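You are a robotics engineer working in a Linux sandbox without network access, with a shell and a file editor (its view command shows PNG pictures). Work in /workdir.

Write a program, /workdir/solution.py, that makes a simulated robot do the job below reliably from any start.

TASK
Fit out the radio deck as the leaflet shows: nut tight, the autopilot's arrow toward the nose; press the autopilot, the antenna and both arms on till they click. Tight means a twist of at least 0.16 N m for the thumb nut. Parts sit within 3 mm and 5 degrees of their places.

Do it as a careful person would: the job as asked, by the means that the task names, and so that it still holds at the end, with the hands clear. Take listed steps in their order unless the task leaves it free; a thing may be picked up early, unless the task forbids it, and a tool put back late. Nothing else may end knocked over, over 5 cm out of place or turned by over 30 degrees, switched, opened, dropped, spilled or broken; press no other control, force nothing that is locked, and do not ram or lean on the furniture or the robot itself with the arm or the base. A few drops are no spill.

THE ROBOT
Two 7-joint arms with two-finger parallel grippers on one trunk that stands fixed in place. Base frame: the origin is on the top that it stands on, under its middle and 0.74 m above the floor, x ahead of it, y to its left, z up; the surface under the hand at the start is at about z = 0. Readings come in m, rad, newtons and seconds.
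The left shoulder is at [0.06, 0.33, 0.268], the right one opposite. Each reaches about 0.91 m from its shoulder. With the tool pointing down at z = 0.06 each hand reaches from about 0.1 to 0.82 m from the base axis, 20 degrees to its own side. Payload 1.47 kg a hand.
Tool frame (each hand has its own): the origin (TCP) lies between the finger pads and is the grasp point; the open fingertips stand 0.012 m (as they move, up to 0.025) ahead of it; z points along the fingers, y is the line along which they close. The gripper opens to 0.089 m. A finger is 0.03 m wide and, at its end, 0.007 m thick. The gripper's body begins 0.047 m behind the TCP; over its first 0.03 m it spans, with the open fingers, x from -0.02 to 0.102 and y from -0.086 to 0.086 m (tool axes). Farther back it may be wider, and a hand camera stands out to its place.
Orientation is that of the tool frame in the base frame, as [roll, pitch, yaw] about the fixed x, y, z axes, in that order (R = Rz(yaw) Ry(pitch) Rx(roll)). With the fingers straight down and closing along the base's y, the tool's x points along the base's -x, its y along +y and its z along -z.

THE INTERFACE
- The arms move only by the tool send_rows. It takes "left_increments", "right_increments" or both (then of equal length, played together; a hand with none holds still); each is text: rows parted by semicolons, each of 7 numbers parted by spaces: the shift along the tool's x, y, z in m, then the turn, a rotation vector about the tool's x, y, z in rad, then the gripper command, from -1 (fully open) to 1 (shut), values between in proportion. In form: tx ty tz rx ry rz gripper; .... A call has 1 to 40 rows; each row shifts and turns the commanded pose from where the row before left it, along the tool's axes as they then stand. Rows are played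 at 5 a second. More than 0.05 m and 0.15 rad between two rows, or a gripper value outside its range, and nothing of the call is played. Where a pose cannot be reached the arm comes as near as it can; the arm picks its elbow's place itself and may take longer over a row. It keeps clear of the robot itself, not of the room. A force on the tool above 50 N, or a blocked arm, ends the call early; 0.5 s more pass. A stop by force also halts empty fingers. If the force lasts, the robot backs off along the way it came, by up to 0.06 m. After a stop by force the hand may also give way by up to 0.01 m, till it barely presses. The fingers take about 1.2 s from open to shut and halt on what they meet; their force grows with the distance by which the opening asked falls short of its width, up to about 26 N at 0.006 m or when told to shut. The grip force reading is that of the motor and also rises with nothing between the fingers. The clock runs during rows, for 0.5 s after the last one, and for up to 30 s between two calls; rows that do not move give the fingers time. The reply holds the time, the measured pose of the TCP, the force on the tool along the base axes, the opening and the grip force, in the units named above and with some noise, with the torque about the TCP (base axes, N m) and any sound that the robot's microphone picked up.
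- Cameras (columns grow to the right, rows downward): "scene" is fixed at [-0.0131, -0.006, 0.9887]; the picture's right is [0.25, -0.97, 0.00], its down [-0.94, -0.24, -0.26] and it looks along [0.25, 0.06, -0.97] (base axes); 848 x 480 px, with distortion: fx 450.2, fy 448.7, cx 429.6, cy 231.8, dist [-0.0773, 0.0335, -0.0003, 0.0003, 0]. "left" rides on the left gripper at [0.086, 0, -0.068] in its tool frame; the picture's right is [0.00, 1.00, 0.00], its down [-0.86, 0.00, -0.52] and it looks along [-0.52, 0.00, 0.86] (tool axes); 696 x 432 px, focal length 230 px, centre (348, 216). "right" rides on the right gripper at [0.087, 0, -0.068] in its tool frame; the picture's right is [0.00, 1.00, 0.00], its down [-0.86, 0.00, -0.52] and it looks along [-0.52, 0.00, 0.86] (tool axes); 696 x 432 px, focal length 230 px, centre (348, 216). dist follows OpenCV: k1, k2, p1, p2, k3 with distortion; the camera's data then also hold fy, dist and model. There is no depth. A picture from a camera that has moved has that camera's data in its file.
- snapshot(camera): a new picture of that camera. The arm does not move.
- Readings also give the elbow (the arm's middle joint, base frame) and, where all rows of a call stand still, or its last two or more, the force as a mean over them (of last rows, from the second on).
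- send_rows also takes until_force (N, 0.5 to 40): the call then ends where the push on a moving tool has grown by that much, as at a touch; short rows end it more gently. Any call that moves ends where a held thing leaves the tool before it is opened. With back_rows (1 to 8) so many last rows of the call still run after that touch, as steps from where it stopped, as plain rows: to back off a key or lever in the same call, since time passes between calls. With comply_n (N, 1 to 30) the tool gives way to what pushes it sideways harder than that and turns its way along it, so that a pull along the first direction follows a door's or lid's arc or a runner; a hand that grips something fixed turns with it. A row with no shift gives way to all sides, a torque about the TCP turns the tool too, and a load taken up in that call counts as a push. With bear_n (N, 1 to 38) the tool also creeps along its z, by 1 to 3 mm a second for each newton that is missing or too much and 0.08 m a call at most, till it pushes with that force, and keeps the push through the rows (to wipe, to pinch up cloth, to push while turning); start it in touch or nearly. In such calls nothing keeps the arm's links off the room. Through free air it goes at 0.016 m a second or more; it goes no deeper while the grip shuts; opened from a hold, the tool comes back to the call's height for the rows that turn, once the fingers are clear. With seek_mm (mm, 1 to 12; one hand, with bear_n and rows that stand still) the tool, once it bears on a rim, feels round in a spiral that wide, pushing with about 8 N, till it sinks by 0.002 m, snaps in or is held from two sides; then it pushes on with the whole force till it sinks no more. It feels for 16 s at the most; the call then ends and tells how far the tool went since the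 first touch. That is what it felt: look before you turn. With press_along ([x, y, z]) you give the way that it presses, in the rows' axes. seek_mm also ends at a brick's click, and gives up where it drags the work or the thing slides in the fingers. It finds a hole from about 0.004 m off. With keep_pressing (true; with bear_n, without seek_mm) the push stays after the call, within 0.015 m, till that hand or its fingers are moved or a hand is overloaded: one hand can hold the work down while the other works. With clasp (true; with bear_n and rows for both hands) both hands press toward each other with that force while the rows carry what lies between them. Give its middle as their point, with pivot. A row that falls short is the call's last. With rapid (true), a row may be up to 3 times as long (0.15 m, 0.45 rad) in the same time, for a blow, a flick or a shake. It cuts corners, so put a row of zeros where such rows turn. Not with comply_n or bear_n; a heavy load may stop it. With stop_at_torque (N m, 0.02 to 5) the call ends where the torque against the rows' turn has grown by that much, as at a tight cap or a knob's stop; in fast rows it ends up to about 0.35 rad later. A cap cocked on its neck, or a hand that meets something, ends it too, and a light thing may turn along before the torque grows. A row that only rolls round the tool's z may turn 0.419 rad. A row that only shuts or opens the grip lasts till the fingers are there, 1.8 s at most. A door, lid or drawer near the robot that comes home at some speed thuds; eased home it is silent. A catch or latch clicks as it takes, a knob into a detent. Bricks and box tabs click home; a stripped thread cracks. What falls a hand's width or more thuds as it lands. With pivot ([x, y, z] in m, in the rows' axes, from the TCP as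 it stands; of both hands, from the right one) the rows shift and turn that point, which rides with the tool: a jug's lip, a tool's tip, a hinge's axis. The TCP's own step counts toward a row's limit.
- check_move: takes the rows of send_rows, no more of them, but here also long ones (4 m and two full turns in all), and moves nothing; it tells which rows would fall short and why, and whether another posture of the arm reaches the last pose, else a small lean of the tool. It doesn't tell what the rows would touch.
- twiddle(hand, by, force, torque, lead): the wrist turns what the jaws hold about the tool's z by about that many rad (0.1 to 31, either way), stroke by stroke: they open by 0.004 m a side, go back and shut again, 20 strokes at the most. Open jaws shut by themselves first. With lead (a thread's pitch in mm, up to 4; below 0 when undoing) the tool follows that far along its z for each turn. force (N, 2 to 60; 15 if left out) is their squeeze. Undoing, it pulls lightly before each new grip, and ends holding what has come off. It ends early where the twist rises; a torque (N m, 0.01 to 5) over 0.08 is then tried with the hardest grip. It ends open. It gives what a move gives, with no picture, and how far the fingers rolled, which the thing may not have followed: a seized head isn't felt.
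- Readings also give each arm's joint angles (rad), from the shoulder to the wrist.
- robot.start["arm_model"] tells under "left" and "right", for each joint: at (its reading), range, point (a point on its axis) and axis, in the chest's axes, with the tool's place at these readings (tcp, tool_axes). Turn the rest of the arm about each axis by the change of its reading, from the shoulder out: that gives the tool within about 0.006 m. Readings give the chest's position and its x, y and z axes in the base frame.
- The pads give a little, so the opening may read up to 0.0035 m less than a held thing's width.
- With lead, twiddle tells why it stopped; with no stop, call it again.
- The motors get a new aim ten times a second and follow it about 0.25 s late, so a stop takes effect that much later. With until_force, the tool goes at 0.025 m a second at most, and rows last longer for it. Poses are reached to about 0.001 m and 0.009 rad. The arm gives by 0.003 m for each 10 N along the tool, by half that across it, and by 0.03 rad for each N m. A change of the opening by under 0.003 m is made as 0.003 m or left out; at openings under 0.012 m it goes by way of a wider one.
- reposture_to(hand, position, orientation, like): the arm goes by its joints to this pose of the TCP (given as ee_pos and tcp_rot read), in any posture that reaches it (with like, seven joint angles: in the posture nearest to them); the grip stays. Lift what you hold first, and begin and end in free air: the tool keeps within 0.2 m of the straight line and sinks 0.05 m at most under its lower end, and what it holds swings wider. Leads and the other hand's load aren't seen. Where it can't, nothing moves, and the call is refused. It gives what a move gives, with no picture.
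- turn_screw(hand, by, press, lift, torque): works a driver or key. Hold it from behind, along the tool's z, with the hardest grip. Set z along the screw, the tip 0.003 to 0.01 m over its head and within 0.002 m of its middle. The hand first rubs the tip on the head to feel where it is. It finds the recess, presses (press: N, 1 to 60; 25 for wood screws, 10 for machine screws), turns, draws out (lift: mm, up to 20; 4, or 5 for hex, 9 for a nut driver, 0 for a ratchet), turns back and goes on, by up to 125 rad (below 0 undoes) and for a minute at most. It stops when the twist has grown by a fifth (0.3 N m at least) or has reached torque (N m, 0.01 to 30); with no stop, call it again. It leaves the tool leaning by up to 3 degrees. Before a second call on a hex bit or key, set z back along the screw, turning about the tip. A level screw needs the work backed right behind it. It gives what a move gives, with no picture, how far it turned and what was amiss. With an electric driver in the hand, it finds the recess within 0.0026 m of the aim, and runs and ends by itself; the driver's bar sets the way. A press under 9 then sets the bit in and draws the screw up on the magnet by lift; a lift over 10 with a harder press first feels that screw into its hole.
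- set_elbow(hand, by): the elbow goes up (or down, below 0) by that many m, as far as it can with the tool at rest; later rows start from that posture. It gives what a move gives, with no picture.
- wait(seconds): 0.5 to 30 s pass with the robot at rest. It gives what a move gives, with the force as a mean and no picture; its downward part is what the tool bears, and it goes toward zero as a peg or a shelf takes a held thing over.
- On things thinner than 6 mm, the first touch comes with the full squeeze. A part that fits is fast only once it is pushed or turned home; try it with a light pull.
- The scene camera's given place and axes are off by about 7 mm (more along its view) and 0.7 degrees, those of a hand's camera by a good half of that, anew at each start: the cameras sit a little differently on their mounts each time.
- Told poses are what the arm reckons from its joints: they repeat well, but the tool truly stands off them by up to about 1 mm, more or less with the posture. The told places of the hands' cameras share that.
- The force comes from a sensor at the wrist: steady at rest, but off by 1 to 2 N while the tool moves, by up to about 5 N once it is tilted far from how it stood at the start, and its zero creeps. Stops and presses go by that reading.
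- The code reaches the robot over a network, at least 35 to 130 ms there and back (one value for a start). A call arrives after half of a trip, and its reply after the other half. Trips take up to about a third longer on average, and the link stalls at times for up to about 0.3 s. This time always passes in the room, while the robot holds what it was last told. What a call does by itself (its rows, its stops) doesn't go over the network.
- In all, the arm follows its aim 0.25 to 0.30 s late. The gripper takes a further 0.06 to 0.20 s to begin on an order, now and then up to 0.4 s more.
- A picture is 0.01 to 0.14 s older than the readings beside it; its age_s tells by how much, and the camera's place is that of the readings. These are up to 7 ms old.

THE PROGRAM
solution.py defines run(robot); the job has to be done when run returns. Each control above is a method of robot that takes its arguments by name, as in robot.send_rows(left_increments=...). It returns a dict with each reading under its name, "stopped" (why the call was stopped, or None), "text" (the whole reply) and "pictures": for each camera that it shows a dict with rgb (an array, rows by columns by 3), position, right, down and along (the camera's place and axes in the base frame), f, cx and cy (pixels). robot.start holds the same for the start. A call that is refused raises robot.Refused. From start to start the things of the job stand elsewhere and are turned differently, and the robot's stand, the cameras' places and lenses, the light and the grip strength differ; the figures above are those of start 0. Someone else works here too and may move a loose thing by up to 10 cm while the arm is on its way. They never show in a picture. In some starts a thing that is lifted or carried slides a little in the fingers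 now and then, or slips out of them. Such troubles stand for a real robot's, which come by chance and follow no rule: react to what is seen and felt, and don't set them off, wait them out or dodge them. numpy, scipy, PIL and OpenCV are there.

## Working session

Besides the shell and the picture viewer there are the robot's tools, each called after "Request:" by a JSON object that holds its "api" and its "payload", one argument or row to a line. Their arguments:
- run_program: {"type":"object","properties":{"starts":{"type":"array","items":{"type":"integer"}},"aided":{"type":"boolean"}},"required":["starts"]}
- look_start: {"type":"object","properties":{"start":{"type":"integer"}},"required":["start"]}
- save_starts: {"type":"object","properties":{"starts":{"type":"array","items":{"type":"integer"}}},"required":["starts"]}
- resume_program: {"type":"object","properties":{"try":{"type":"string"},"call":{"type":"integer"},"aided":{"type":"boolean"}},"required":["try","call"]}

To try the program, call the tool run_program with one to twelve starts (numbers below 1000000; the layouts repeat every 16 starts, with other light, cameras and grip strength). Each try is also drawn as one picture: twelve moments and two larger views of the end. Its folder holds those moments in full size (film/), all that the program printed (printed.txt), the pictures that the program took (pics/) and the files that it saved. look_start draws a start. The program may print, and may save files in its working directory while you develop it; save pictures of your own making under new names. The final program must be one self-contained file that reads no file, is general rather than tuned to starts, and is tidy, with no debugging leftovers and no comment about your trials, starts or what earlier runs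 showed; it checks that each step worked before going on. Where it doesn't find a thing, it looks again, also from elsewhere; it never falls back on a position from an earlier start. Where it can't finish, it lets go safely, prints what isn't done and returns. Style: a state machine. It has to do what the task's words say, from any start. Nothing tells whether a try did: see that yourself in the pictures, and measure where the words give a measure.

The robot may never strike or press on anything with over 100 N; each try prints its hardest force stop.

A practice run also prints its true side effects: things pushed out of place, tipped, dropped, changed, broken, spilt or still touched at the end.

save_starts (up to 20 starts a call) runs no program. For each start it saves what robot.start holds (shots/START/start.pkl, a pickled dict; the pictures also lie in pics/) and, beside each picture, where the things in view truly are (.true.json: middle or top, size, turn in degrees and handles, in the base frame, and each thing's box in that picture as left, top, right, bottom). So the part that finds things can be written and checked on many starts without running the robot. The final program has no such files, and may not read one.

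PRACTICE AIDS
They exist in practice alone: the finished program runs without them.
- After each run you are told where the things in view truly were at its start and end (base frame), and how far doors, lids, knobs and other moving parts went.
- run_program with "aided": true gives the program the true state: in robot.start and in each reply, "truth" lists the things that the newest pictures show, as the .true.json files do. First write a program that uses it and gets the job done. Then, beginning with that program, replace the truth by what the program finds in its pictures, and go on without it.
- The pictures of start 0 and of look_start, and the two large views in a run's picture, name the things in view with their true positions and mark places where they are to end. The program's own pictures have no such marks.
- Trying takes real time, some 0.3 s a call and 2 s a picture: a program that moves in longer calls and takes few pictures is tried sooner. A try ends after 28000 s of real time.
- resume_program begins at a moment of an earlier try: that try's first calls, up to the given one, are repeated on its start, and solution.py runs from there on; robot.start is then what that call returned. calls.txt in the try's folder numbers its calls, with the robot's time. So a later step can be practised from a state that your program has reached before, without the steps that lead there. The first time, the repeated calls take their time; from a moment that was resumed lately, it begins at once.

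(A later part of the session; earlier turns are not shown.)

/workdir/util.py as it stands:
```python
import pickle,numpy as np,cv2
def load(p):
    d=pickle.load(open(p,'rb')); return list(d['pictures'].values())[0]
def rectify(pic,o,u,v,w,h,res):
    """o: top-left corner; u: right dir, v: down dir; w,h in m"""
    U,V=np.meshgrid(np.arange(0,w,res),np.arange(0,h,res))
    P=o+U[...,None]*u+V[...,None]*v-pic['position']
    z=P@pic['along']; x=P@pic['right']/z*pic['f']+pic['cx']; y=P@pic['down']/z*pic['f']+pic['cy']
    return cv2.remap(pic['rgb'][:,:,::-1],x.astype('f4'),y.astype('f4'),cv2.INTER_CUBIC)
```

View /workdir/view/deck30.png

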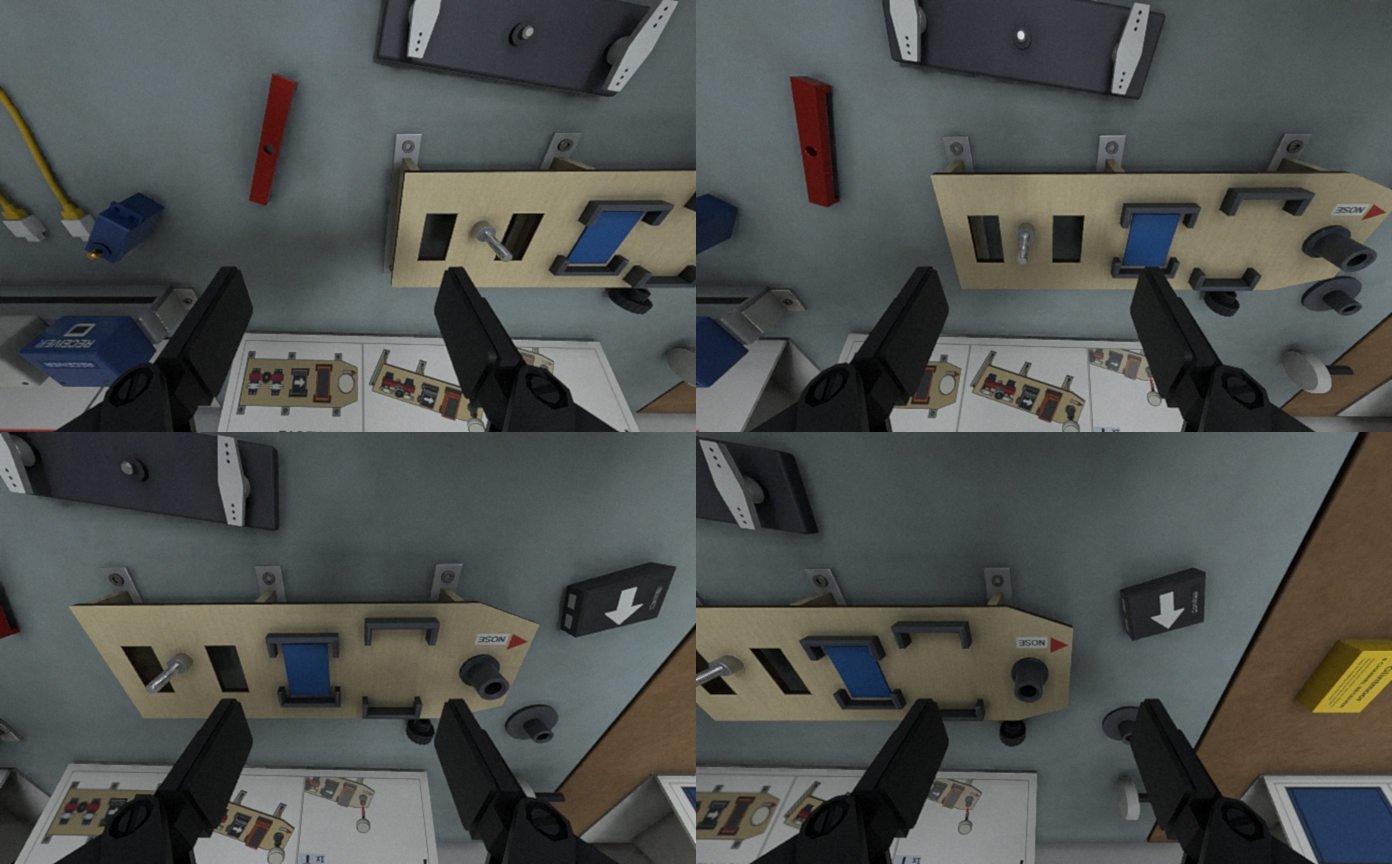

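View /workdir/view/deck40.png

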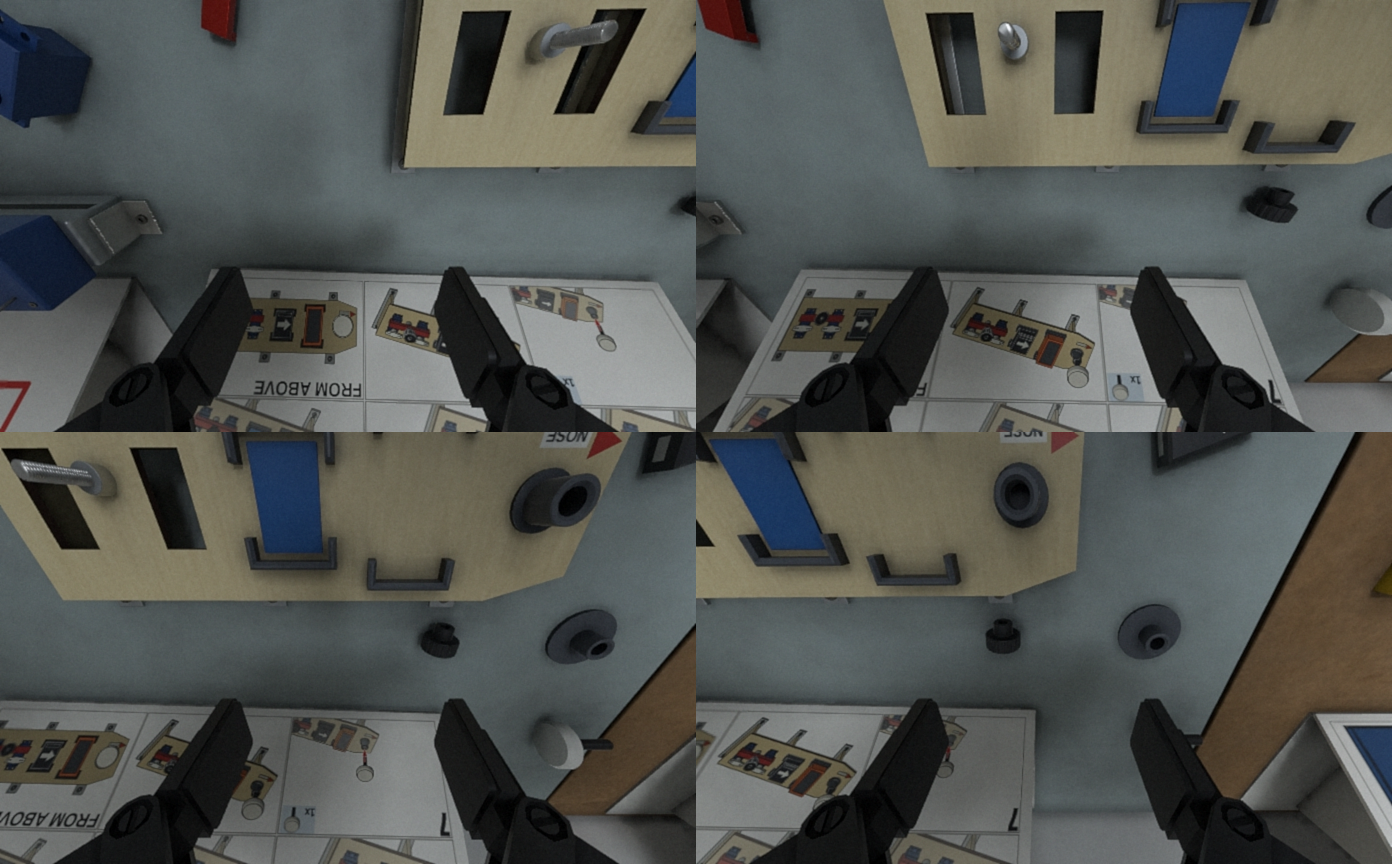

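```bash
cd /workdir
cat > devlib.py <<'EOF'
import numpy as np, pickle
from scipy.spatial.transform import Rotation as Rot
def Rz(a): return Rot.from_euler('z',a).as_matrix()
def Ry(a): return Rot.from_euler('y',a).as_matrix()
def Rx(a): return Rot.from_euler('x',a).as_matrix()
DOWN=np.diag([-1.,1,-1])
CAM=np.array([0.086,0,-0.068]); ALONG=np.array([-0.517,0,0.856])
rad=np.radians
class B:
    def __init__(s,robot):
        s.r=robot; s.last=robot.start; s.g={'left':-1,'right':-1}; s.n=0; s.f=open('log.txt','w')
    def log(s,*a): print(*a,file=s.f); s.f.flush()
    def pose(s,h):
        return np.array(s.last[h+'_ee_pos']),Rot.from_euler('xyz',s.last[h+'_tcp_rot']).as_matrix()
    def rows(s,h,p,R,step=0.04,ang=0.14,g=None):
        p0,R0=s.pose(h); g=s.g[h] if g is None else g
        rv=Rot.from_matrix(R0.T@R).as_rotvec()
        n=int(max(1,np.ceil(np.linalg.norm(p-p0)/step),np.ceil(np.linalg.norm(rv)/ang)))
        out=[];Rc=R0
        for i in range(n):
            d=Rc.T@(p-p0)/n
            out.append(' '.join('%.6f'%v for v in [*d,*(rv/n),g]))
            Rc=Rc@Rot.from_rotvec(rv/n).as_matrix()
        return out
    def send(s,h,rows,**kw):
        s.last=s.r.send_rows(**{h+'_increments':';'.join(rows)},**kw); return s.last
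    def move(s,h,p,R,still=0,step=0.04,**kw):
        rows=s.rows(h,np.array(p,float),R,step=step)+['0 0 0 0 0 0 %f'%s.g[h]]*still
        for i in range(0,len(rows),40): s.send(h,rows[i:i+40],**kw)
        q,Q=s.pose(h)
        s.log('move',h,np.round(p,4),'err mm',np.round((q-p)*1000,1),'mrad',np.round(Rot.from_matrix(Q@R.T).as_rotvec()*1000),s.last['stopped'],s.last['clock'],s.last[h+'_ft_force'],s.last[h+'_joint angles'])
    def grip(s,h,g):
        s.g[h]=g; s.send(h,['0 0 0 0 0 0 %f'%g]); s.log('grip',g,s.last[h+'_opening'],s.last[h+'_finger_force'],s.last['clock'])
    def snap(s,c,name):
        r=s.r.snapshot(camera=c); r['state']={k:v for k,v in s.last.items() if k not in('pictures','truth')}
        pickle.dump(r,open(f'{name}.pkl','wb'))
EOF
cat > solution.py <<'EOF'
import sys; sys.path.insert(0,'/workdir')
from devlib import *
def run(robot):
    b=B(robot); h='right'
    b.move('left',[0.2,0.68,0.3],Rz(rad(20))@DOWN)
    # settle test
    p=np.array([0.33,0.05,0.15])
    b.move(h,p,DOWN)
    for i in range(3):
        b.send(h,['0 0 0 0 0 0 -1']); b.log('zero',b.last[h+'_ee_pos'],b.last[h+'_tcp_rot'])
    for i in range(3):
        b.last=robot.wait(seconds=0.5); b.log('wait',b.last[h+'_ee_pos'],b.last[h+'_tcp_rot'])
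    for i in range(4): b.move(h,p,DOWN)
    for i in range(6):
        b.send(h,['0 0.0003 0 0 0 0 -1']); b.log('0.3mm',b.last[h+'_ee_pos'],b.last[h+'_tcp_rot'])
    for i in range(6):
        b.send(h,['0 -0.0003 0 0 0 0 -1']); b.log('-0.3mm',b.last[h+'_ee_pos'],b.last[h+'_tcp_rot'])
    for i in range(4):
        b.send(h,['0 0 0.0005 0 0 0 -1']); b.log('z0.5mm',b.last[h+'_ee_pos'],b.last[h+'_tcp_rot'])
    b.log(robot.check_move(right_increments='0 0 0 0 0 3 -1;0.2 0 0 0 0 0 -1'))
    b.log(robot.check_move(right_increments='0.25 0.25 0.1 0 0 0 -1;0 0 0 0 0 -3 -1;-1 0 0 0 0 0 -1'))
    for g in [-1,-0.6,-0.2,0.2,0.5,0.75,1]:
        b.grip(h,g); b.snap(h,f'grip{g}')
    b.grip(h,-1)
    k=0
    for c,yaws in [((0.315,0.06,0.04),[0,45,90,135,180,225,270]),((0.315,0.21,0.04),[270,225,180,135,90,45,0])]:
        for y in yaws:
            for tilt,d in [(0,0.16),(25,0.15)]:
                R=Rz(rad(y))@Ry(-rad(tilt))@DOWN
                look=R@np.array([-np.sin(0.3),0,np.cos(0.3)])
                p=np.array(c)-look*d-R@CAM
                if p[2]<0.11: p[2]=0.11
                if tilt and 100<y<260: continue
                b.move(h,p,R,still=2); b.snap(h,f'deck{k:02d}'); k+=1
EOF
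```

```text
(no output)
```

Request:
{"api": "run_program", "payload": {
  "starts": [0],
  "aided": true
}}

```text
start 0: the program ran to its end; ended at 69 s after 89 calls; force stops 0; side effects: none; picture: runs/005_start0/film.png
truly, at the start (base frame, m): tail servo middle [0.27, -0.152, 0.022], turned -102.0 degrees; tail servo middle [0.372, -0.183, 0.022], turned -96.0 degrees; clamp bar middle [0.167, -0.119, 0.007], turned 131.0 degrees; battery pack middle [0.405, 0.187, 0.01], turned 40.0 degrees; servo arm middle [0.163, 0.072, 0.019], turned -108.0 degrees; servo arm middle [0.13, -0.031, 0.019], turned -108.0 degrees; thumb nut middle [0.394, 0.255, 0.01], turned -177.0 degrees; autopilot middle [0.176, 0.139, 0.009], turned 84.0 degrees; satellite antenna middle [0.21, 0.353, 0.021], turned -147.0 degrees; antenna holder middle [0.402, 0.335, 0.01], turned -90.0 degrees; radio deck leaflet middle [0.572, 0.118, 0.133], turned -92.0 degrees; receiver box middle [0.337, 0.51, 0.009], turned 0.0 degrees; blue mailer right lid wing middle [0.342, 0.62, 0.002], turned to 0.0 degrees (shut 90.0, open 0.0); yellow lead plug middle [0.319, -0.272, 0.005], turned -90.0 degrees; blue mailer right back ear middle [0.254, 0.61, 0.002], turned to 0.0 degrees (shut 90.0, open 0.0); blue mailer right inner wall middle [0.167, 0.531, 0.002], turned to 0.0 degrees (shut 90.0, open 0.0)
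truly, at the end (base frame, m): tail servo middle [0.27, -0.152, 0.022], turned -102.0 degrees; tail servo middle [0.372, -0.183, 0.022], turned -96.0 degrees; clamp bar middle [0.167, -0.119, 0.007], turned 131.0 degrees; battery pack middle [0.405, 0.187, 0.01], turned 40.0 degrees; servo arm middle [0.163, 0.072, 0.019], turned -108.0 degrees; servo arm middle [0.13, -0.031, 0.019], turned -108.0 degrees; thumb nut middle [0.394, 0.255, 0.01], turned -177.0 degrees; autopilot middle [0.176, 0.139, 0.009], turned 84.0 degrees; satellite antenna middle [0.21, 0.353, 0.021], turned -147.0 degrees; antenna holder middle [0.402, 0.335, 0.01], turned -90.0 degrees; radio deck leaflet middle [0.572, 0.118, 0.133], turned -92.0 degrees; peg strip middle [0.146, 0.021, 0.01], turned -108.0 degrees; blue mailer middle [0.167, 0.725, 0.002], turned -90.0 degrees; blue mailer back wall middle [0.255, 0.725, 0.002], turned to -0.0 degrees (shut 90.0, open 0.0); blue mailer right outer wall middle [0.167, 0.6, 0.002], turned to -0.0 degrees (shut 90.0, open 0.0); blue mailer right back ear middle [0.254, 0.61, 0.002], turned to 0.0 degrees (shut 90.0, open 0.0)
truly, parts that move: blue mailer right lid wing turns from 90 (shut) to 0 (open) degrees: 0 at the start, 0 to 0 on the way, 0 at the end; blue mailer right back ear turns from 90 (shut) to 0 (open) degrees: 0 at the start, 0 to 0 on the way, 0 at the end; blue mailer right inner wall turns from 90 (shut) to 0 (open) degrees: 0 at the start, 0 to 0 on the way, 0 at the end; blue mailer back wall turns from 90 (shut) to 0 (open) degrees: -0 at the start, -0 to -0 on the way, -0 at the end; blue mailer right outer wall turns from 90 (shut) to 0 (open) degrees: -0 at the start, -0 to -0 on the way, -0 at the end; blue mailer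 right wall top turns from 90 (shut) to 0 (open) degrees: 0 at the start, 0 to 0 on the way, 0 at the end; blue mailer lid turns from 90 (shut) to 0 (open) degrees: -0 at the start, -0 to -0 on the way, -0 at the end
```

```bash
cd /workdir; cut -c1-900 runs/005_start0/log.txt
```

```text
move left [0.2  0.68 0.3 ] err mm [ 0.7 -0.4  0. ] mrad [-0. -4. -3.] None 3.4 [0.0, -0.1, 0.2] [-0.942, -0.356, -0.209, 2.182, -0.072, 1.307, 2.367]
move right [0.33 0.05 0.15] err mm [-0.2  0.6 -0.8] mrad [-2. -2. -2.] None 5.1 [0.3, -0.2, -0.3] [0.656, 0.091, 0.304, 2.178, -0.038, 0.88, -2.157]
zero [0.3295, 0.0505, 0.15] [-3.141, 0.002, 3.14]
zero [0.3296, 0.0505, 0.15] [-3.141, 0.002, -3.141]
zero [0.3296, 0.0505, 0.15] [-3.141, 0.002, -3.141]
wait [0.3296, 0.0505, 0.15] [-3.141, 0.002, -3.141]
wait [0.3296, 0.0505, 0.15] [-3.141, 0.002, -3.141]
wait [0.3296, 0.0505, 0.15] [-3.141, 0.002, -3.141]
move right [0.33 0.05 0.15] err mm [-0.2 -0.7  0.2] mrad [-1. -2. -2.] None 11.4 [0.3, -0.3, -0.1] [0.654, 0.086, 0.304, 2.182, -0.035, 0.878, -2.162]
move right [0.33 0.05 0.15] err mm [0.7 0.7 0. ] mrad [-1.  0. -2.] None 12.2 [0.3, -0.3, 0.0] [0.654, 0.091, 0.304, 2.175, -0.037, 0.88, -2.161]
move right [0.33 0.05 0.15] err mm [-0.4 -0.6  0. ] mrad [-1. -2. -2.] None 12.9 [0.3, -0.2, 0.2] [0.653, 0.086, 0.304, 2.182, -0.035, 0.878, -2.162]
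move right [0.33 0.05 0.15] err mm [-0.3  0.3  0. ] mrad [-2.  7.  9.] None 13.7 [0.4, -0.1, 0.2] [0.653, 0.093, 0.305, 2.171, -0.03, 0.888, -2.175]
0.3mm [0.3297, 0.0503, 0.15] [-3.14, -0.007, -3.135]
0.3mm [0.3297, 0.0503, 0.15] [-3.14, -0.007, -3.135]
0.3mm [0.3305, 0.0517, 0.1498] [-3.14, -0.007, -3.135]
0.3mm [0.3305, 0.0517, 0.1499] [-3.14, -0.007, -3.135]
0.3mm [0.3305, 0.0517, 0.1499] [-3.14, -0.007, -3.135]
0.3mm [0.33, 0.0527, 0.1498] [-3.14, -0.007, -3.135]
-0.3mm [0.3307, 0.0515, 0.1498] [-3.14, -0.007, -3.135]
-0.3mm [0.3306, 0.0516, 0.1498] [-3.14, -0.007, -3.135]
-0.3mm [0.3306, 0.0516, 0.1498] [-3.14, -0.007, -3.135]
-0.3mm [0.3306, 0.0516, 0.1498] [-3.14, -0.007, -3.135]
-0.3mm [0.3306, 0.0507, 0.1497] [-3.14, -0.007, -3.135]
-0.3mm [0.3305, 0.0508, 0.1497] [-3.14, -0.007, -3.135]
z0.5mm [0.3305, 0.0508, 0.1497] [-3.14, -0.007, -3.135]
z0.5mm [0.3295, 0.0504, 0.1487] [-3.14, -0.007, -3.133]
z0.5mm [0.3296, 0.0504, 0.1488] [-3.14, -0.007, -3.135]
z0.5mm [0.3297, 0.0506, 0.1476] [-3.14, -0.007, -3.135]
{'stopped': None, 'text': 'every row is in reach', 'every row is in reach': '', 'truth': [{'name': 'tail servo', 'centre': [0.27, -0.152, 0.022], 'size': [0.054, 0.02, 0.044], 'yaw': -102.0, 'tilt': 0, 'foot_top_z': [0.0, 0.045]}, {'name': 'tail servo', 'centre': [0.372, -0.183, 0.022], 'size': [0.054, 0.02, 0.044], 'yaw': -96.0, 'tilt': 0, 'foot_top_z': [0.0, 0.045]}, {'name': 'clamp bar', 'centre': [0.167, -0.119, 0.007], 'size': [0.086, 0.013, 0.013], 'yaw': 131.0, 'tilt': 0, 'foot_top_z': [0.0, 0.013]}, {'name': 'battery pack', 'centre': [0.405, 0.187, 0.01], 'size': [0.034, 0.07, 0.02], 'yaw': 40.0, 'tilt': 0, 'foot_top_z': [0.0, 0.02]}, {'name': 'servo arm', 'centre': [0.163, 0.072, 0.019], 'size': [0.012, 0.036, 0.01], 'yaw': -108.0, 'tilt': 0, 'foot_top_z':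 [0.014, 0.024]}, {'name': 'servo arm', 'centre': [0.13, -0.031, 0.019], 'size': [0.012, 0.036, 0.01], 'yaw': -108.0, 'tilt':
{'stopped': None, 'text': 'right hand would fall short: row 1, 2, 3 (row 1: the arm would meet the other arm; short by 0.151 m and 0.0 rad; no clear posture reaches the last pose from here)', 'right hand would fall short': 'row 1, 2, 3 (row 1: the arm would meet the other arm; short by 0.151 m and 0.0 rad; no clear posture reaches the last pose from here)', 'truth': [{'name': 'tail servo', 'centre': [0.27, -0.152, 0.022], 'size': [0.054, 0.02, 0.044], 'yaw': -102.0, 'tilt': 0, 'foot_top_z': [0.0, 0.045]}, {'name': 'tail servo', 'centre': [0.372, -0.183, 0.022], 'size': [0.054, 0.02, 0.044], 'yaw': -96.0, 'tilt': 0, 'foot_top_z': [0.0, 0.045]}, {'name': 'clamp bar', 'centre': [0.167, -0.119, 0.007], 'size': [0.086, 0.013, 0.013], 'yaw': 131.0, 'tilt': 0, 'foot_top_z': [0.0, 0.013]}, {'name': 'battery pack', 'centre': [0.405, 0.187, 0.01], 'size': [0.034, 0.07, 0.02], 'yaw': 40.0, 'tilt': 
grip -1 0.0889 0.1 26.9
grip -0.6 0.0707 0.0 28.2
grip -0.2 0.0528 0.0 29.4
grip 0.2 0.036 0.1 30.6
grip 0.5 0.022 0.0 31.9
grip 0.75 0.0109 0.0 32.9
grip 1 0.0 21.4 34.2
grip -1 0.0889 0.0 36.2
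move right [0.3537 0.06   0.1249] err mm [-0.  -0.4  0.3] mrad [-2. -4. -2.] None 37.4 [0.2, -0.2, 0.3] [0.646, 0.197, 0.29, 2.121, -0.082, 0.833, -2.154]
move right [0.3209 0.06   0.1259] err mm [0.4 0.6 0.4] mrad [-1.  3. -1.] None 39.2 [0.1, -0.2, 0.0] [0.812, 0.059, 0.284, 2.358, -0.707, 0.641, -1.491]
move right [0.3424 0.0874 0.1249] err mm [-0.4 -0.4 -0.8] mrad [-1. -1.  3.] None 41.7 [0.6, -0.2, 0.2] [0.618, 0.255, 0.375, 2.058, -0.124, 0.85, -2.864]
move right [0.3192 0.0642 0.1259] err mm [-0.  -0.1  0.3] mrad [-3.  4.  2.] None 43.5 [-0.3, 0.1, -0.1] [0.604, -0.017, 0.365, 2.559, -0.382, 0.187, -2.597]
move right [0.315  0.0987 0.1249] err mm [ 0.6 -0.  -0.6] mrad [ 5.  2. -2.] None 46.2 [-0.1, -0.2, 0.1] [-0.168, 0.819, 1.415, 2.016, -0.902, 1.159, -3.067]
move right [0.315  0.0659 0.1259] err mm [-0.3  0.3  0.6] mrad [-5. -5. -1.] None 48.0 [-0.2, 0.1, 0.1] [-0.654, 0.908, 1.559, 2.419, -1.155, 0.654, -3.035]
move right [0.2876 0.0874 0.1249] err mm [ 21.3 -16.8   0.8] mrad [ 324.  130. -612.] None 49.4 [0.1, -0.2, -0.1] [-0.485, 1.695, 1.798, 2.318, -1.569, 1.482, -3.058]
move right [0.2763 0.06   0.1249] err mm [32.3 10.4  0.9] mrad [  267.   261. -1389.] None 50.2 [0.3, -0.1, -0.1] [-0.485, 1.695, 1.798, 2.32, -1.569, 1.482, -3.058]
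move right [0.2876 0.0326 0.1249] err mm [21.  37.8  0.9] mrad [  166.   388. -2164.] None 51.1 [0.3, -0.1, -0.2] [-0.485, 1.695, 1.798, 2.32, -1.569, 1.482, -3.058]
move right [0.315  0.0213 0.1249] err mm [-6.4 49.1  0.9] mrad [    5.   511. -2933.] None 51.9 [0.2, -0.1, -0.2] [-0.485, 1.695, 1.798, 2.32, -1.569, 1.482, -3.058]
move right [0.315  0.0541 0.1259] err mm [-6.4 16.3 -0.1] mrad [   58.  -136. -2978.] None 52.8 [0.3, -0.1, -0.1] [-0.485, 1.695, 1.798, 2.32, -1.569, 1.482, -3.058]
move right [0.315  0.1713 0.1249] err mm [  -6.4 -100.9    0.9] mrad [    5.   511. -2933.] None 53.6 [0.2, 0.0, -0.1] [-0.485, 1.695, 1.798, 2.32, -1.569, 1.482, -3.058]
move right [0.315  0.2041 0.1259] err mm [-6.400e+00 -1.337e+02 -1.000e-01] mrad [   58.  -136. -2978.] None 54.4 [0.3, -0.1, -0.3] [-0.485, 1.695, 1.798, 2.32, -1.569, 1.482, -3.058]
move right [0.2876 0.1826 0.1249] err mm [  21.  -112.2    0.9] mrad [  166.   388. -2164.] None 55.3 [0.2, -0.2, -0.1] [-0.485, 1.695, 1.798, 2.32, -1.569, 1.482, -3.058]
move right [0.2763 0.21   0.1249] err mm [  32.3 -139.6    0.9] mrad [  267.   261. -1389.] None 56.1 [0.3, -0.1, -0.1] [-0.485, 1.695, 1.798, 2.32, -1.569, 1.482, -3.058]
move right [0.2876 0.2374 0.1249] err mm [  21.  -165.9    0.9] mrad [ 324.  130. -612.] None 57.0 [-0.1, 0.0, -0.3] [-0.483, 1.693, 1.798, 2.316, -1.569, 1.482, -3.056]
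move right [0.315  0.2487 0.1249] err mm [-1.2  0.4 -0.3] mrad [ 0. -2.  7.] None 59.0 [0.0, -0.1, -0.2] [0.389, 1.431, 1.684, 1.335, -1.463, 1.714, -2.978]
move right [0.315  0.2159 0.1259] err mm [ 0.4  0.5 -0.1] mrad [-3.  1.  0.] None 60.8 [-0.1, 0.1, -0.1] [-0.072, 1.62, 1.73, 1.927, -1.681, 1.321, -2.855]
move right [0.3424 0.2374 0.1249] err mm [ 0.2 -0.5  0.2] mrad [-0. -7. -2.] None 63.3 [0.2, -0.3, 0.1] [0.342, 1.415, 1.667, 1.333, -1.449, 1.7, -2.234]
move right [0.3192 0.2142 0.1259] err mm [-0.5 -0.4  0.3] mrad [1. 6. 4.] None 65.1 [-0.1, -0.1, -0.1] [0.023, 1.429, 1.667, 1.953, -1.806, 1.445, -1.925]
move right [0.3537 0.21   0.1249] err mm [-0.6 -0.2 -0.4] mrad [ 0.  2. -4.] None 67.6 [0.3, -0.3, 0.0] [0.243, 1.445, 1.707, 1.436, -1.463, 1.723, -1.442]
move right [0.3209 0.21   0.1259] err mm [0.2 0.4 0.5] mrad [ 3. -6. -0.] None 69.4 [0.2, -0.1, 0.0] [0.274, 1.292, 1.588, 1.724, -1.696, 1.723, -1.169]
```

```bash
cd /workdir; cat >> util.py <<'EOF'
def sheet(ims,cols,path,scale=1):
    h=max(i.shape[0] for i in ims);w=max(i.shape[1] for i in ims)
    ims=[cv2.copyMakeBorder(i,0,h-i.shape[0],0,w-i.shape[1],0) for i in ims]
    while len(ims)%cols: ims.append(np.zeros_like(ims[0]))
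    S=np.vstack([np.hstack(ims[i:i+cols]) for i in range(0,len(ims),cols)])
    if scale!=1: S=cv2.resize(S,None,fx=scale,fy=scale,interpolation=cv2.INTER_AREA if scale<1 else cv2.INTER_CUBIC)
    cv2.imwrite(path,S)
def bgr(p): return p['rgb'][:,:,::-1].copy()
EOF
python3 - <<'EOF'
from util import *
sheet([bgr(load(f'runs/005_start0/grip{g}.pkl'))[200:,100:600] for g in [-1,-0.6,-0.2,0.2,0.75,1]],3,'view/a.png')
sheet([bgr(load(f'runs/005_start0/deck{g:02d}.pkl')) for g in [1,3,5,16,18,21]],2,'view/b.png')
EOF
```

```text
(no output)
```

View /workdir/view/a.png

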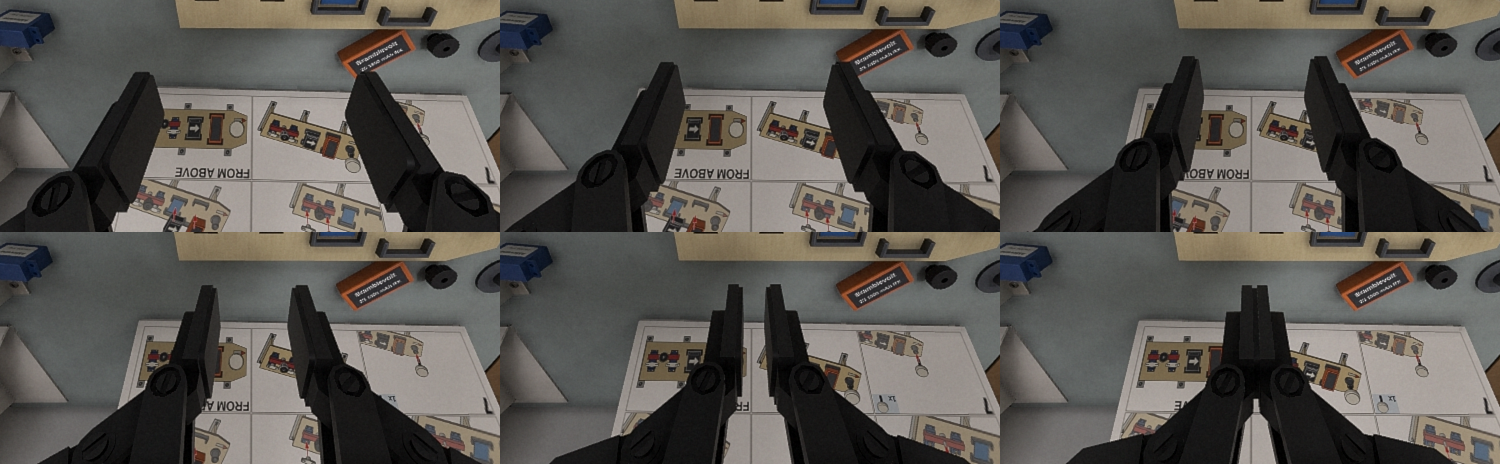

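View /workdir/view/b.png

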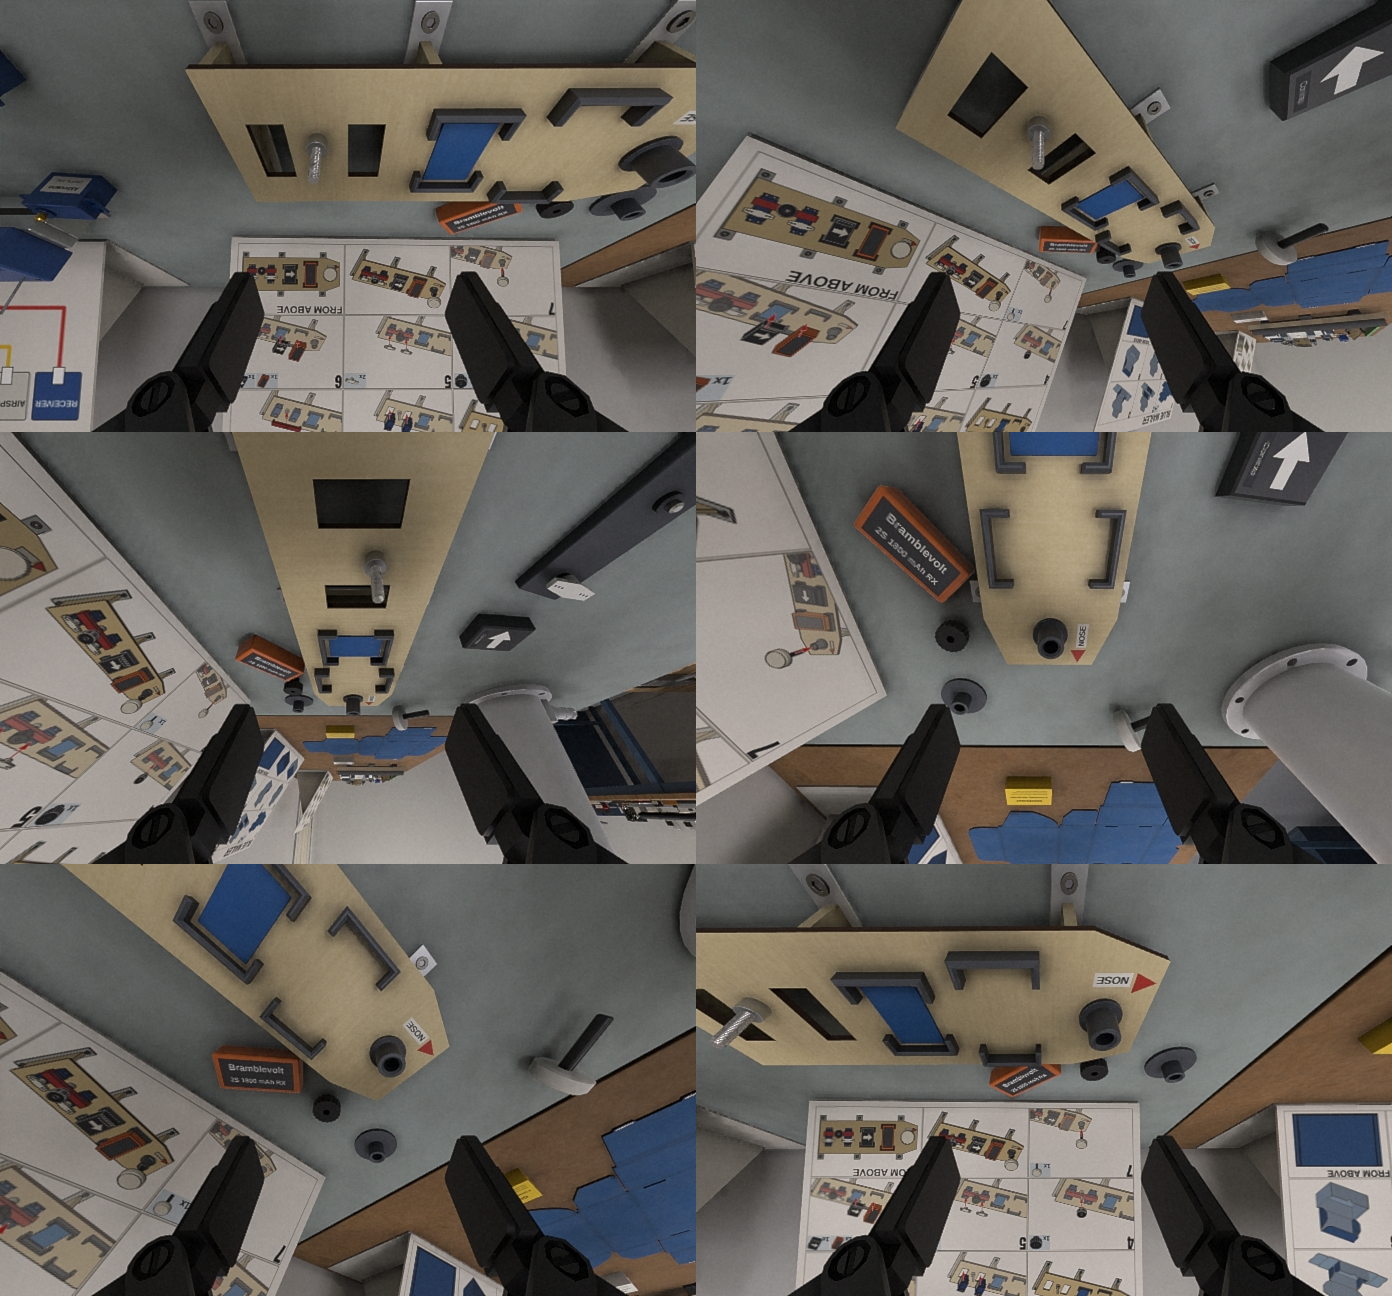

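```bash
cd /workdir; cat > devlib.py <<'EOF'
import numpy as np, pickle
from scipy.spatial.transform import Rotation as Rot
np.set_printoptions(suppress=True,linewidth=200)
def Rz(a): return Rot.from_euler('z',a).as_matrix()
def Ry(a): return Rot.from_euler('y',a).as_matrix()
def Rx(a): return Rot.from_euler('x',a).as_matrix()
DOWN=np.diag([-1.,1,-1])
CAM=np.array([0.086,0,-0.068]); ALONG=np.array([-0.517,0,0.856])
rad=np.radians
class Kin:
    def __init__(s,m,chest):
        s.at=np.array(m['at']); s.lo,s.hi=np.array(m['range']).T
        s.pt=np.array(m['point'])+chest; s.ax=np.array(m['axis']); s.ax/=np.linalg.norm(s.ax,axis=1)[:,None]
        s.p=np.array(m['tcp'])+chest; s.R=Rot.from_matrix(np.array(m['tool_axes']).T).as_matrix()
    def fk(s,q):
        R=np.eye(3);t=np.zeros(3);P=[];A=[]
        for i in range(7):
            P.append(R@s.pt[i]+t);A.append(R@s.ax[i])
            Q=Rot.from_rotvec(s.ax[i]*(q[i]-s.at[i])).as_matrix()
            t=t+R@(s.pt[i]-Q@s.pt[i]);R=R@Q
        return R@s.p+t,R@s.R,np.array(P),np.array(A)
    def ik(s,p,R,q):
        q=np.array(q,float)
        for it in range(60):
            a,B,P,A=s.fk(q)
            e=np.r_[p-a,0.3*Rot.from_matrix(R@B.T).as_rotvec()]
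            J=np.vstack([np.cross(A,a-P).T,0.3*A.T,[0,0,0.3,0,0,0,0]]); e=np.r_[e,-0.3*q[2]]
            d=np.linalg.solve(J.T@J+1e-4*np.eye(7),J.T@e); d*=min(1,0.4/np.abs(d).max()); q+=d
            if np.abs(e).max()<1e-4: break
        q[6]=(q[6]+np.pi)%(2*np.pi)-np.pi
        return q,np.abs(e).max()<1e-3 and (q>s.lo).all() and (q<s.hi).all()
class B:
    def __init__(s,robot):
        s.r=robot; s.last=robot.start; s.g={'left':-1,'right':-1}; s.n=0; s.f=open('log.txt','w')
        s.cmd={h:s.pose(h) for h in s.g}
        if 'arm_model' in robot.start: s.kin={h:Kin(robot.start['arm_model'][h],np.array(robot.start['chest position'])) for h in s.g}
    def log(s,*a): print(*a,file=s.f); s.f.flush()
    def pose(s,h):
        return np.array(s.last[h+'_ee_pos']),Rot.from_euler('xyz',s.last[h+'_tcp_rot']).as_matrix()
    def rows(s,h,p,R,step=0.04,ang=0.14,g=None):
        p0,R0=s.cmd[h]; g=s.g[h] if g is None else g
        rv=Rot.from_matrix(R0.T@R).as_rotvec()
        n=int(max(1,np.ceil(np.linalg.norm(p-p0)/step),np.ceil(np.linalg.norm(rv)/ang)))
        out=[];Rc=R0
        for i in range(n):
            d=Rc.T@(p-p0)/n
            out.append(' '.join('%.6f'%v for v in [*d,*(rv/n),g]))
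            Rc=Rc@Rot.from_rotvec(rv/n).as_matrix()
        return out
    def send(s,h,rows,**kw):
        s.last=s.r.send_rows(**{h+'_increments':';'.join(rows)},**kw); return s.last
    def rep(s,tag,h,p,R):
        q,Q=s.pose(h)
        s.log(tag,h[0],np.round(p,4),'err',np.round((q-p)*1000,1),np.round(Rot.from_matrix(Q@R.T).as_rotvec()*1000),s.last['stopped'],s.last['clock'],s.last[h+'_ft_force'],s.last[h+'_joint angles'] if tag!='m' else '')
    def move(s,h,p,R,still=0,step=0.04,tag='m',**kw):
        p=np.array(p,float)
        rows=s.rows(h,p,R,step=step)+['0 0 0 0 0 0 %f'%s.g[h]]*still
        for i in range(0,len(rows),40): s.send(h,rows[i:i+40],**kw)
        s.rep(tag,h,p,R); s.cmd[h]=(p,R)
        if s.last['stopped'] or np.linalg.norm(s.pose(h)[0]-p)>0.006: s.cmd[h]=s.pose(h)
    def seed(s,h,p):
        sg=1 if h=='right' else -1
        az=np.arctan2(p[1]+sg*0.33,p[0]-0.06)
        return np.array([sg*az,0,0,2.0,0,1.1,0])
    def post(s,h,p,R):
        p=np.array(p,float); q,ok=s.kin[h].ik(p,R,s.seed(h,p))
        if not ok: s.log('no ik',p,q.round(2)); return False
        try: s.last=s.r.reposture_to(hand=h,position=p.tolist(),orientation=Rot.from_matrix(R).as_euler('xyz').tolist(),like=q.tolist())
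        except s.r.Refused as e: s.log('refused',p,q.round(2),e); return False
        s.rep('post',h,p,R); s.log('   want',q.round(3)); s.cmd[h]=(p,R); return True
    def grip(s,h,g):
        s.g[h]=g; s.send(h,['0 0 0 0 0 0 %f'%g]); s.log('grip',g,s.last[h+'_opening'],s.last[h+'_finger_force'],s.last['clock'])
    def snap(s,c,name):
        r=s.r.snapshot(camera=c); r['state']={k:v for k,v in s.last.items() if k not in('pictures','truth')}
        pickle.dump(r,open(f'{name}.pkl','wb'))
EOF
cat > solution.py <<'EOF'
import sys; sys.path.insert(0,'/workdir')
from devlib import *
def run(robot):
    b=B(robot); h='right'
    b.post('left',[0.1,0.73,0.3],Rz(rad(20))@DOWN)
    p=np.array([0.33,0.05,0.20]); R=Rz(rad(-90))@DOWN
    b.post(h,p,R); b.log(b.last['text'][:200])
    b.move(h,p,R,still=2)
    for i in range(8):
        p=p-[0,0,0.002]; b.move(h,p,R,still=1)
    for i in range(6):
        p=p-[0,0,0.01]; b.move(h,p,R,still=1)
    for i in range(6):
        p=p+[0,0,0.01]; b.move(h,p,R,still=1,step=0.002)
    b.log('dither')
    for i in range(6):
        b.move(h,p+[0,0,0.003],R); b.move(h,p,R,still=1)
    b.log('until')
    for i in range(4):
        p=p-[0,0,0.01]; b.move(h,p,R,until_force=5,step=0.002)
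    b.log('post small')
    for i in range(4):
        p=p+[0,0,0.005]; b.post(h,p,R)
    b.post(h,[0.33,0.05,0.25],Rz(rad(180))@DOWN)
    b.move(h,[0.33,0.25,0.25],Rz(rad(180))@DOWN,tag='mv')
    b.move(h,[0.23,-0.1,0.15],Rz(rad(180))@DOWN,tag='mv')
    b.move(h,[0.33,0.05,0.25],Rz(rad(180))@DOWN,tag='mv')
    b.move(h,[0.33,0.05,0.25],Rz(rad(180))@Ry(0.7)@DOWN,tag='mv')
    b.move(h,[0.33,0.05,0.25],Rz(rad(270))@Ry(0.7)@DOWN,tag='mv')
    b.move(h,[0.33,0.05,0.25],Rz(rad(180))@DOWN,tag='mv')
EOF
```

```text
(no output)
```

Request:
{"api": "run_program", "payload": {
  "starts": [13]
}}

```text
start 13: the program ran to its end; ended at 70 s after 50 calls; force stops 0; side effects: none; picture: runs/006_start13/film.png
truly, at the start (base frame, m): tail servo middle [0.349, 0.19, 0.022], turned -99.0 degrees; tail servo middle [0.185, 0.284, 0.022], turned -7.0 degrees; clamp bar middle [0.149, 0.196, 0.007], turned -83.0 degrees; battery pack middle [0.212, 0.545, 0.01], turned -62.0 degrees; servo arm middle [0.17, 0.445, 0.019], turned -62.0 degrees; servo arm middle [0.22, 0.349, 0.019], turned -62.0 degrees; thumb nut middle [0.176, 0.214, 0.01], turned 154.0 degrees; autopilot middle [0.302, 0.639, 0.009], turned 176.0 degrees; satellite antenna middle [0.409, 0.424, 0.021], turned 30.0 degrees; blue mailer right inner wall middle [0.167, 0.831, 0.002], turned to 0.0 degrees (shut 90.0, open 0.0); wiring chart middle [0.578, -0.17, 0.133], turned -90.0 degrees; blue mailer right wall top middle [0.167, 0.865, 0.002], turned to 0.0 degrees (shut 90.0, open 0.0); blue mailer right front ear middle [0.08, 0.91, 0.002], turned to -0.0 degrees (shut 90.0, open 0.0); blue mailer right outer wall middle [0.167, 0.9, 0.002], turned to -0.0 degrees (shut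 90.0, open 0.0); yellow lead plug middle [0.319, 0.028, 0.005], turned -90.0 degrees; yellow lead plug middle [0.319, -0.02, 0.005], turned -90.0 degrees
truly, at the end (base frame, m): tail servo middle [0.349, 0.19, 0.022], turned -99.0 degrees; tail servo middle [0.185, 0.284, 0.022], turned -7.0 degrees; clamp bar middle [0.149, 0.196, 0.007], turned -83.0 degrees; battery pack middle [0.212, 0.545, 0.01], turned -62.0 degrees; servo arm middle [0.17, 0.445, 0.019], turned -62.0 degrees; servo arm middle [0.22, 0.349, 0.019], turned -62.0 degrees; thumb nut middle [0.176, 0.214, 0.01], turned 154.0 degrees; autopilot middle [0.302, 0.639, 0.009], turned 176.0 degrees; satellite antenna middle [0.409, 0.424, 0.021], turned 30.0 degrees; yellow lead plug middle [0.319, 0.028, 0.005], turned -90.0 degrees; yellow lead plug middle [0.319, -0.02, 0.005], turned -90.0 degrees; yellow signal lead middle [0.225, 0.004, 0.003]; blue lead plug middle [0.319, -0.088, 0.005], turned -90.0 degrees; blue lead plug middle [0.319, -0.136, 0.005], turned -90.0 degrees; blue signal lead middle [0.225, -0.112, 0.003]; blue mailer right inner wall middle [0.167, 0.831, 0.002], turned to 0.0 degrees (shut 90.0, open 0.0)
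truly, parts that move: blue mailer right inner wall turns from 90 (shut) to 0 (open) degrees: 0 at the start, 0 to 0 on the way, 0 at the end; blue mailer right wall top turns from 90 (shut) to 0 (open) degrees: 0 at the start, 0 to 0 on the way, 0 at the end; blue mailer right front ear turns from 90 (shut) to 0 (open) degrees: -0 at the start, -0 to -0 on the way, -0 at the end; blue mailer right outer wall turns from 90 (shut) to 0 (open) degrees: -0 at the start, -0 to -0 on the way, -0 at the end
```

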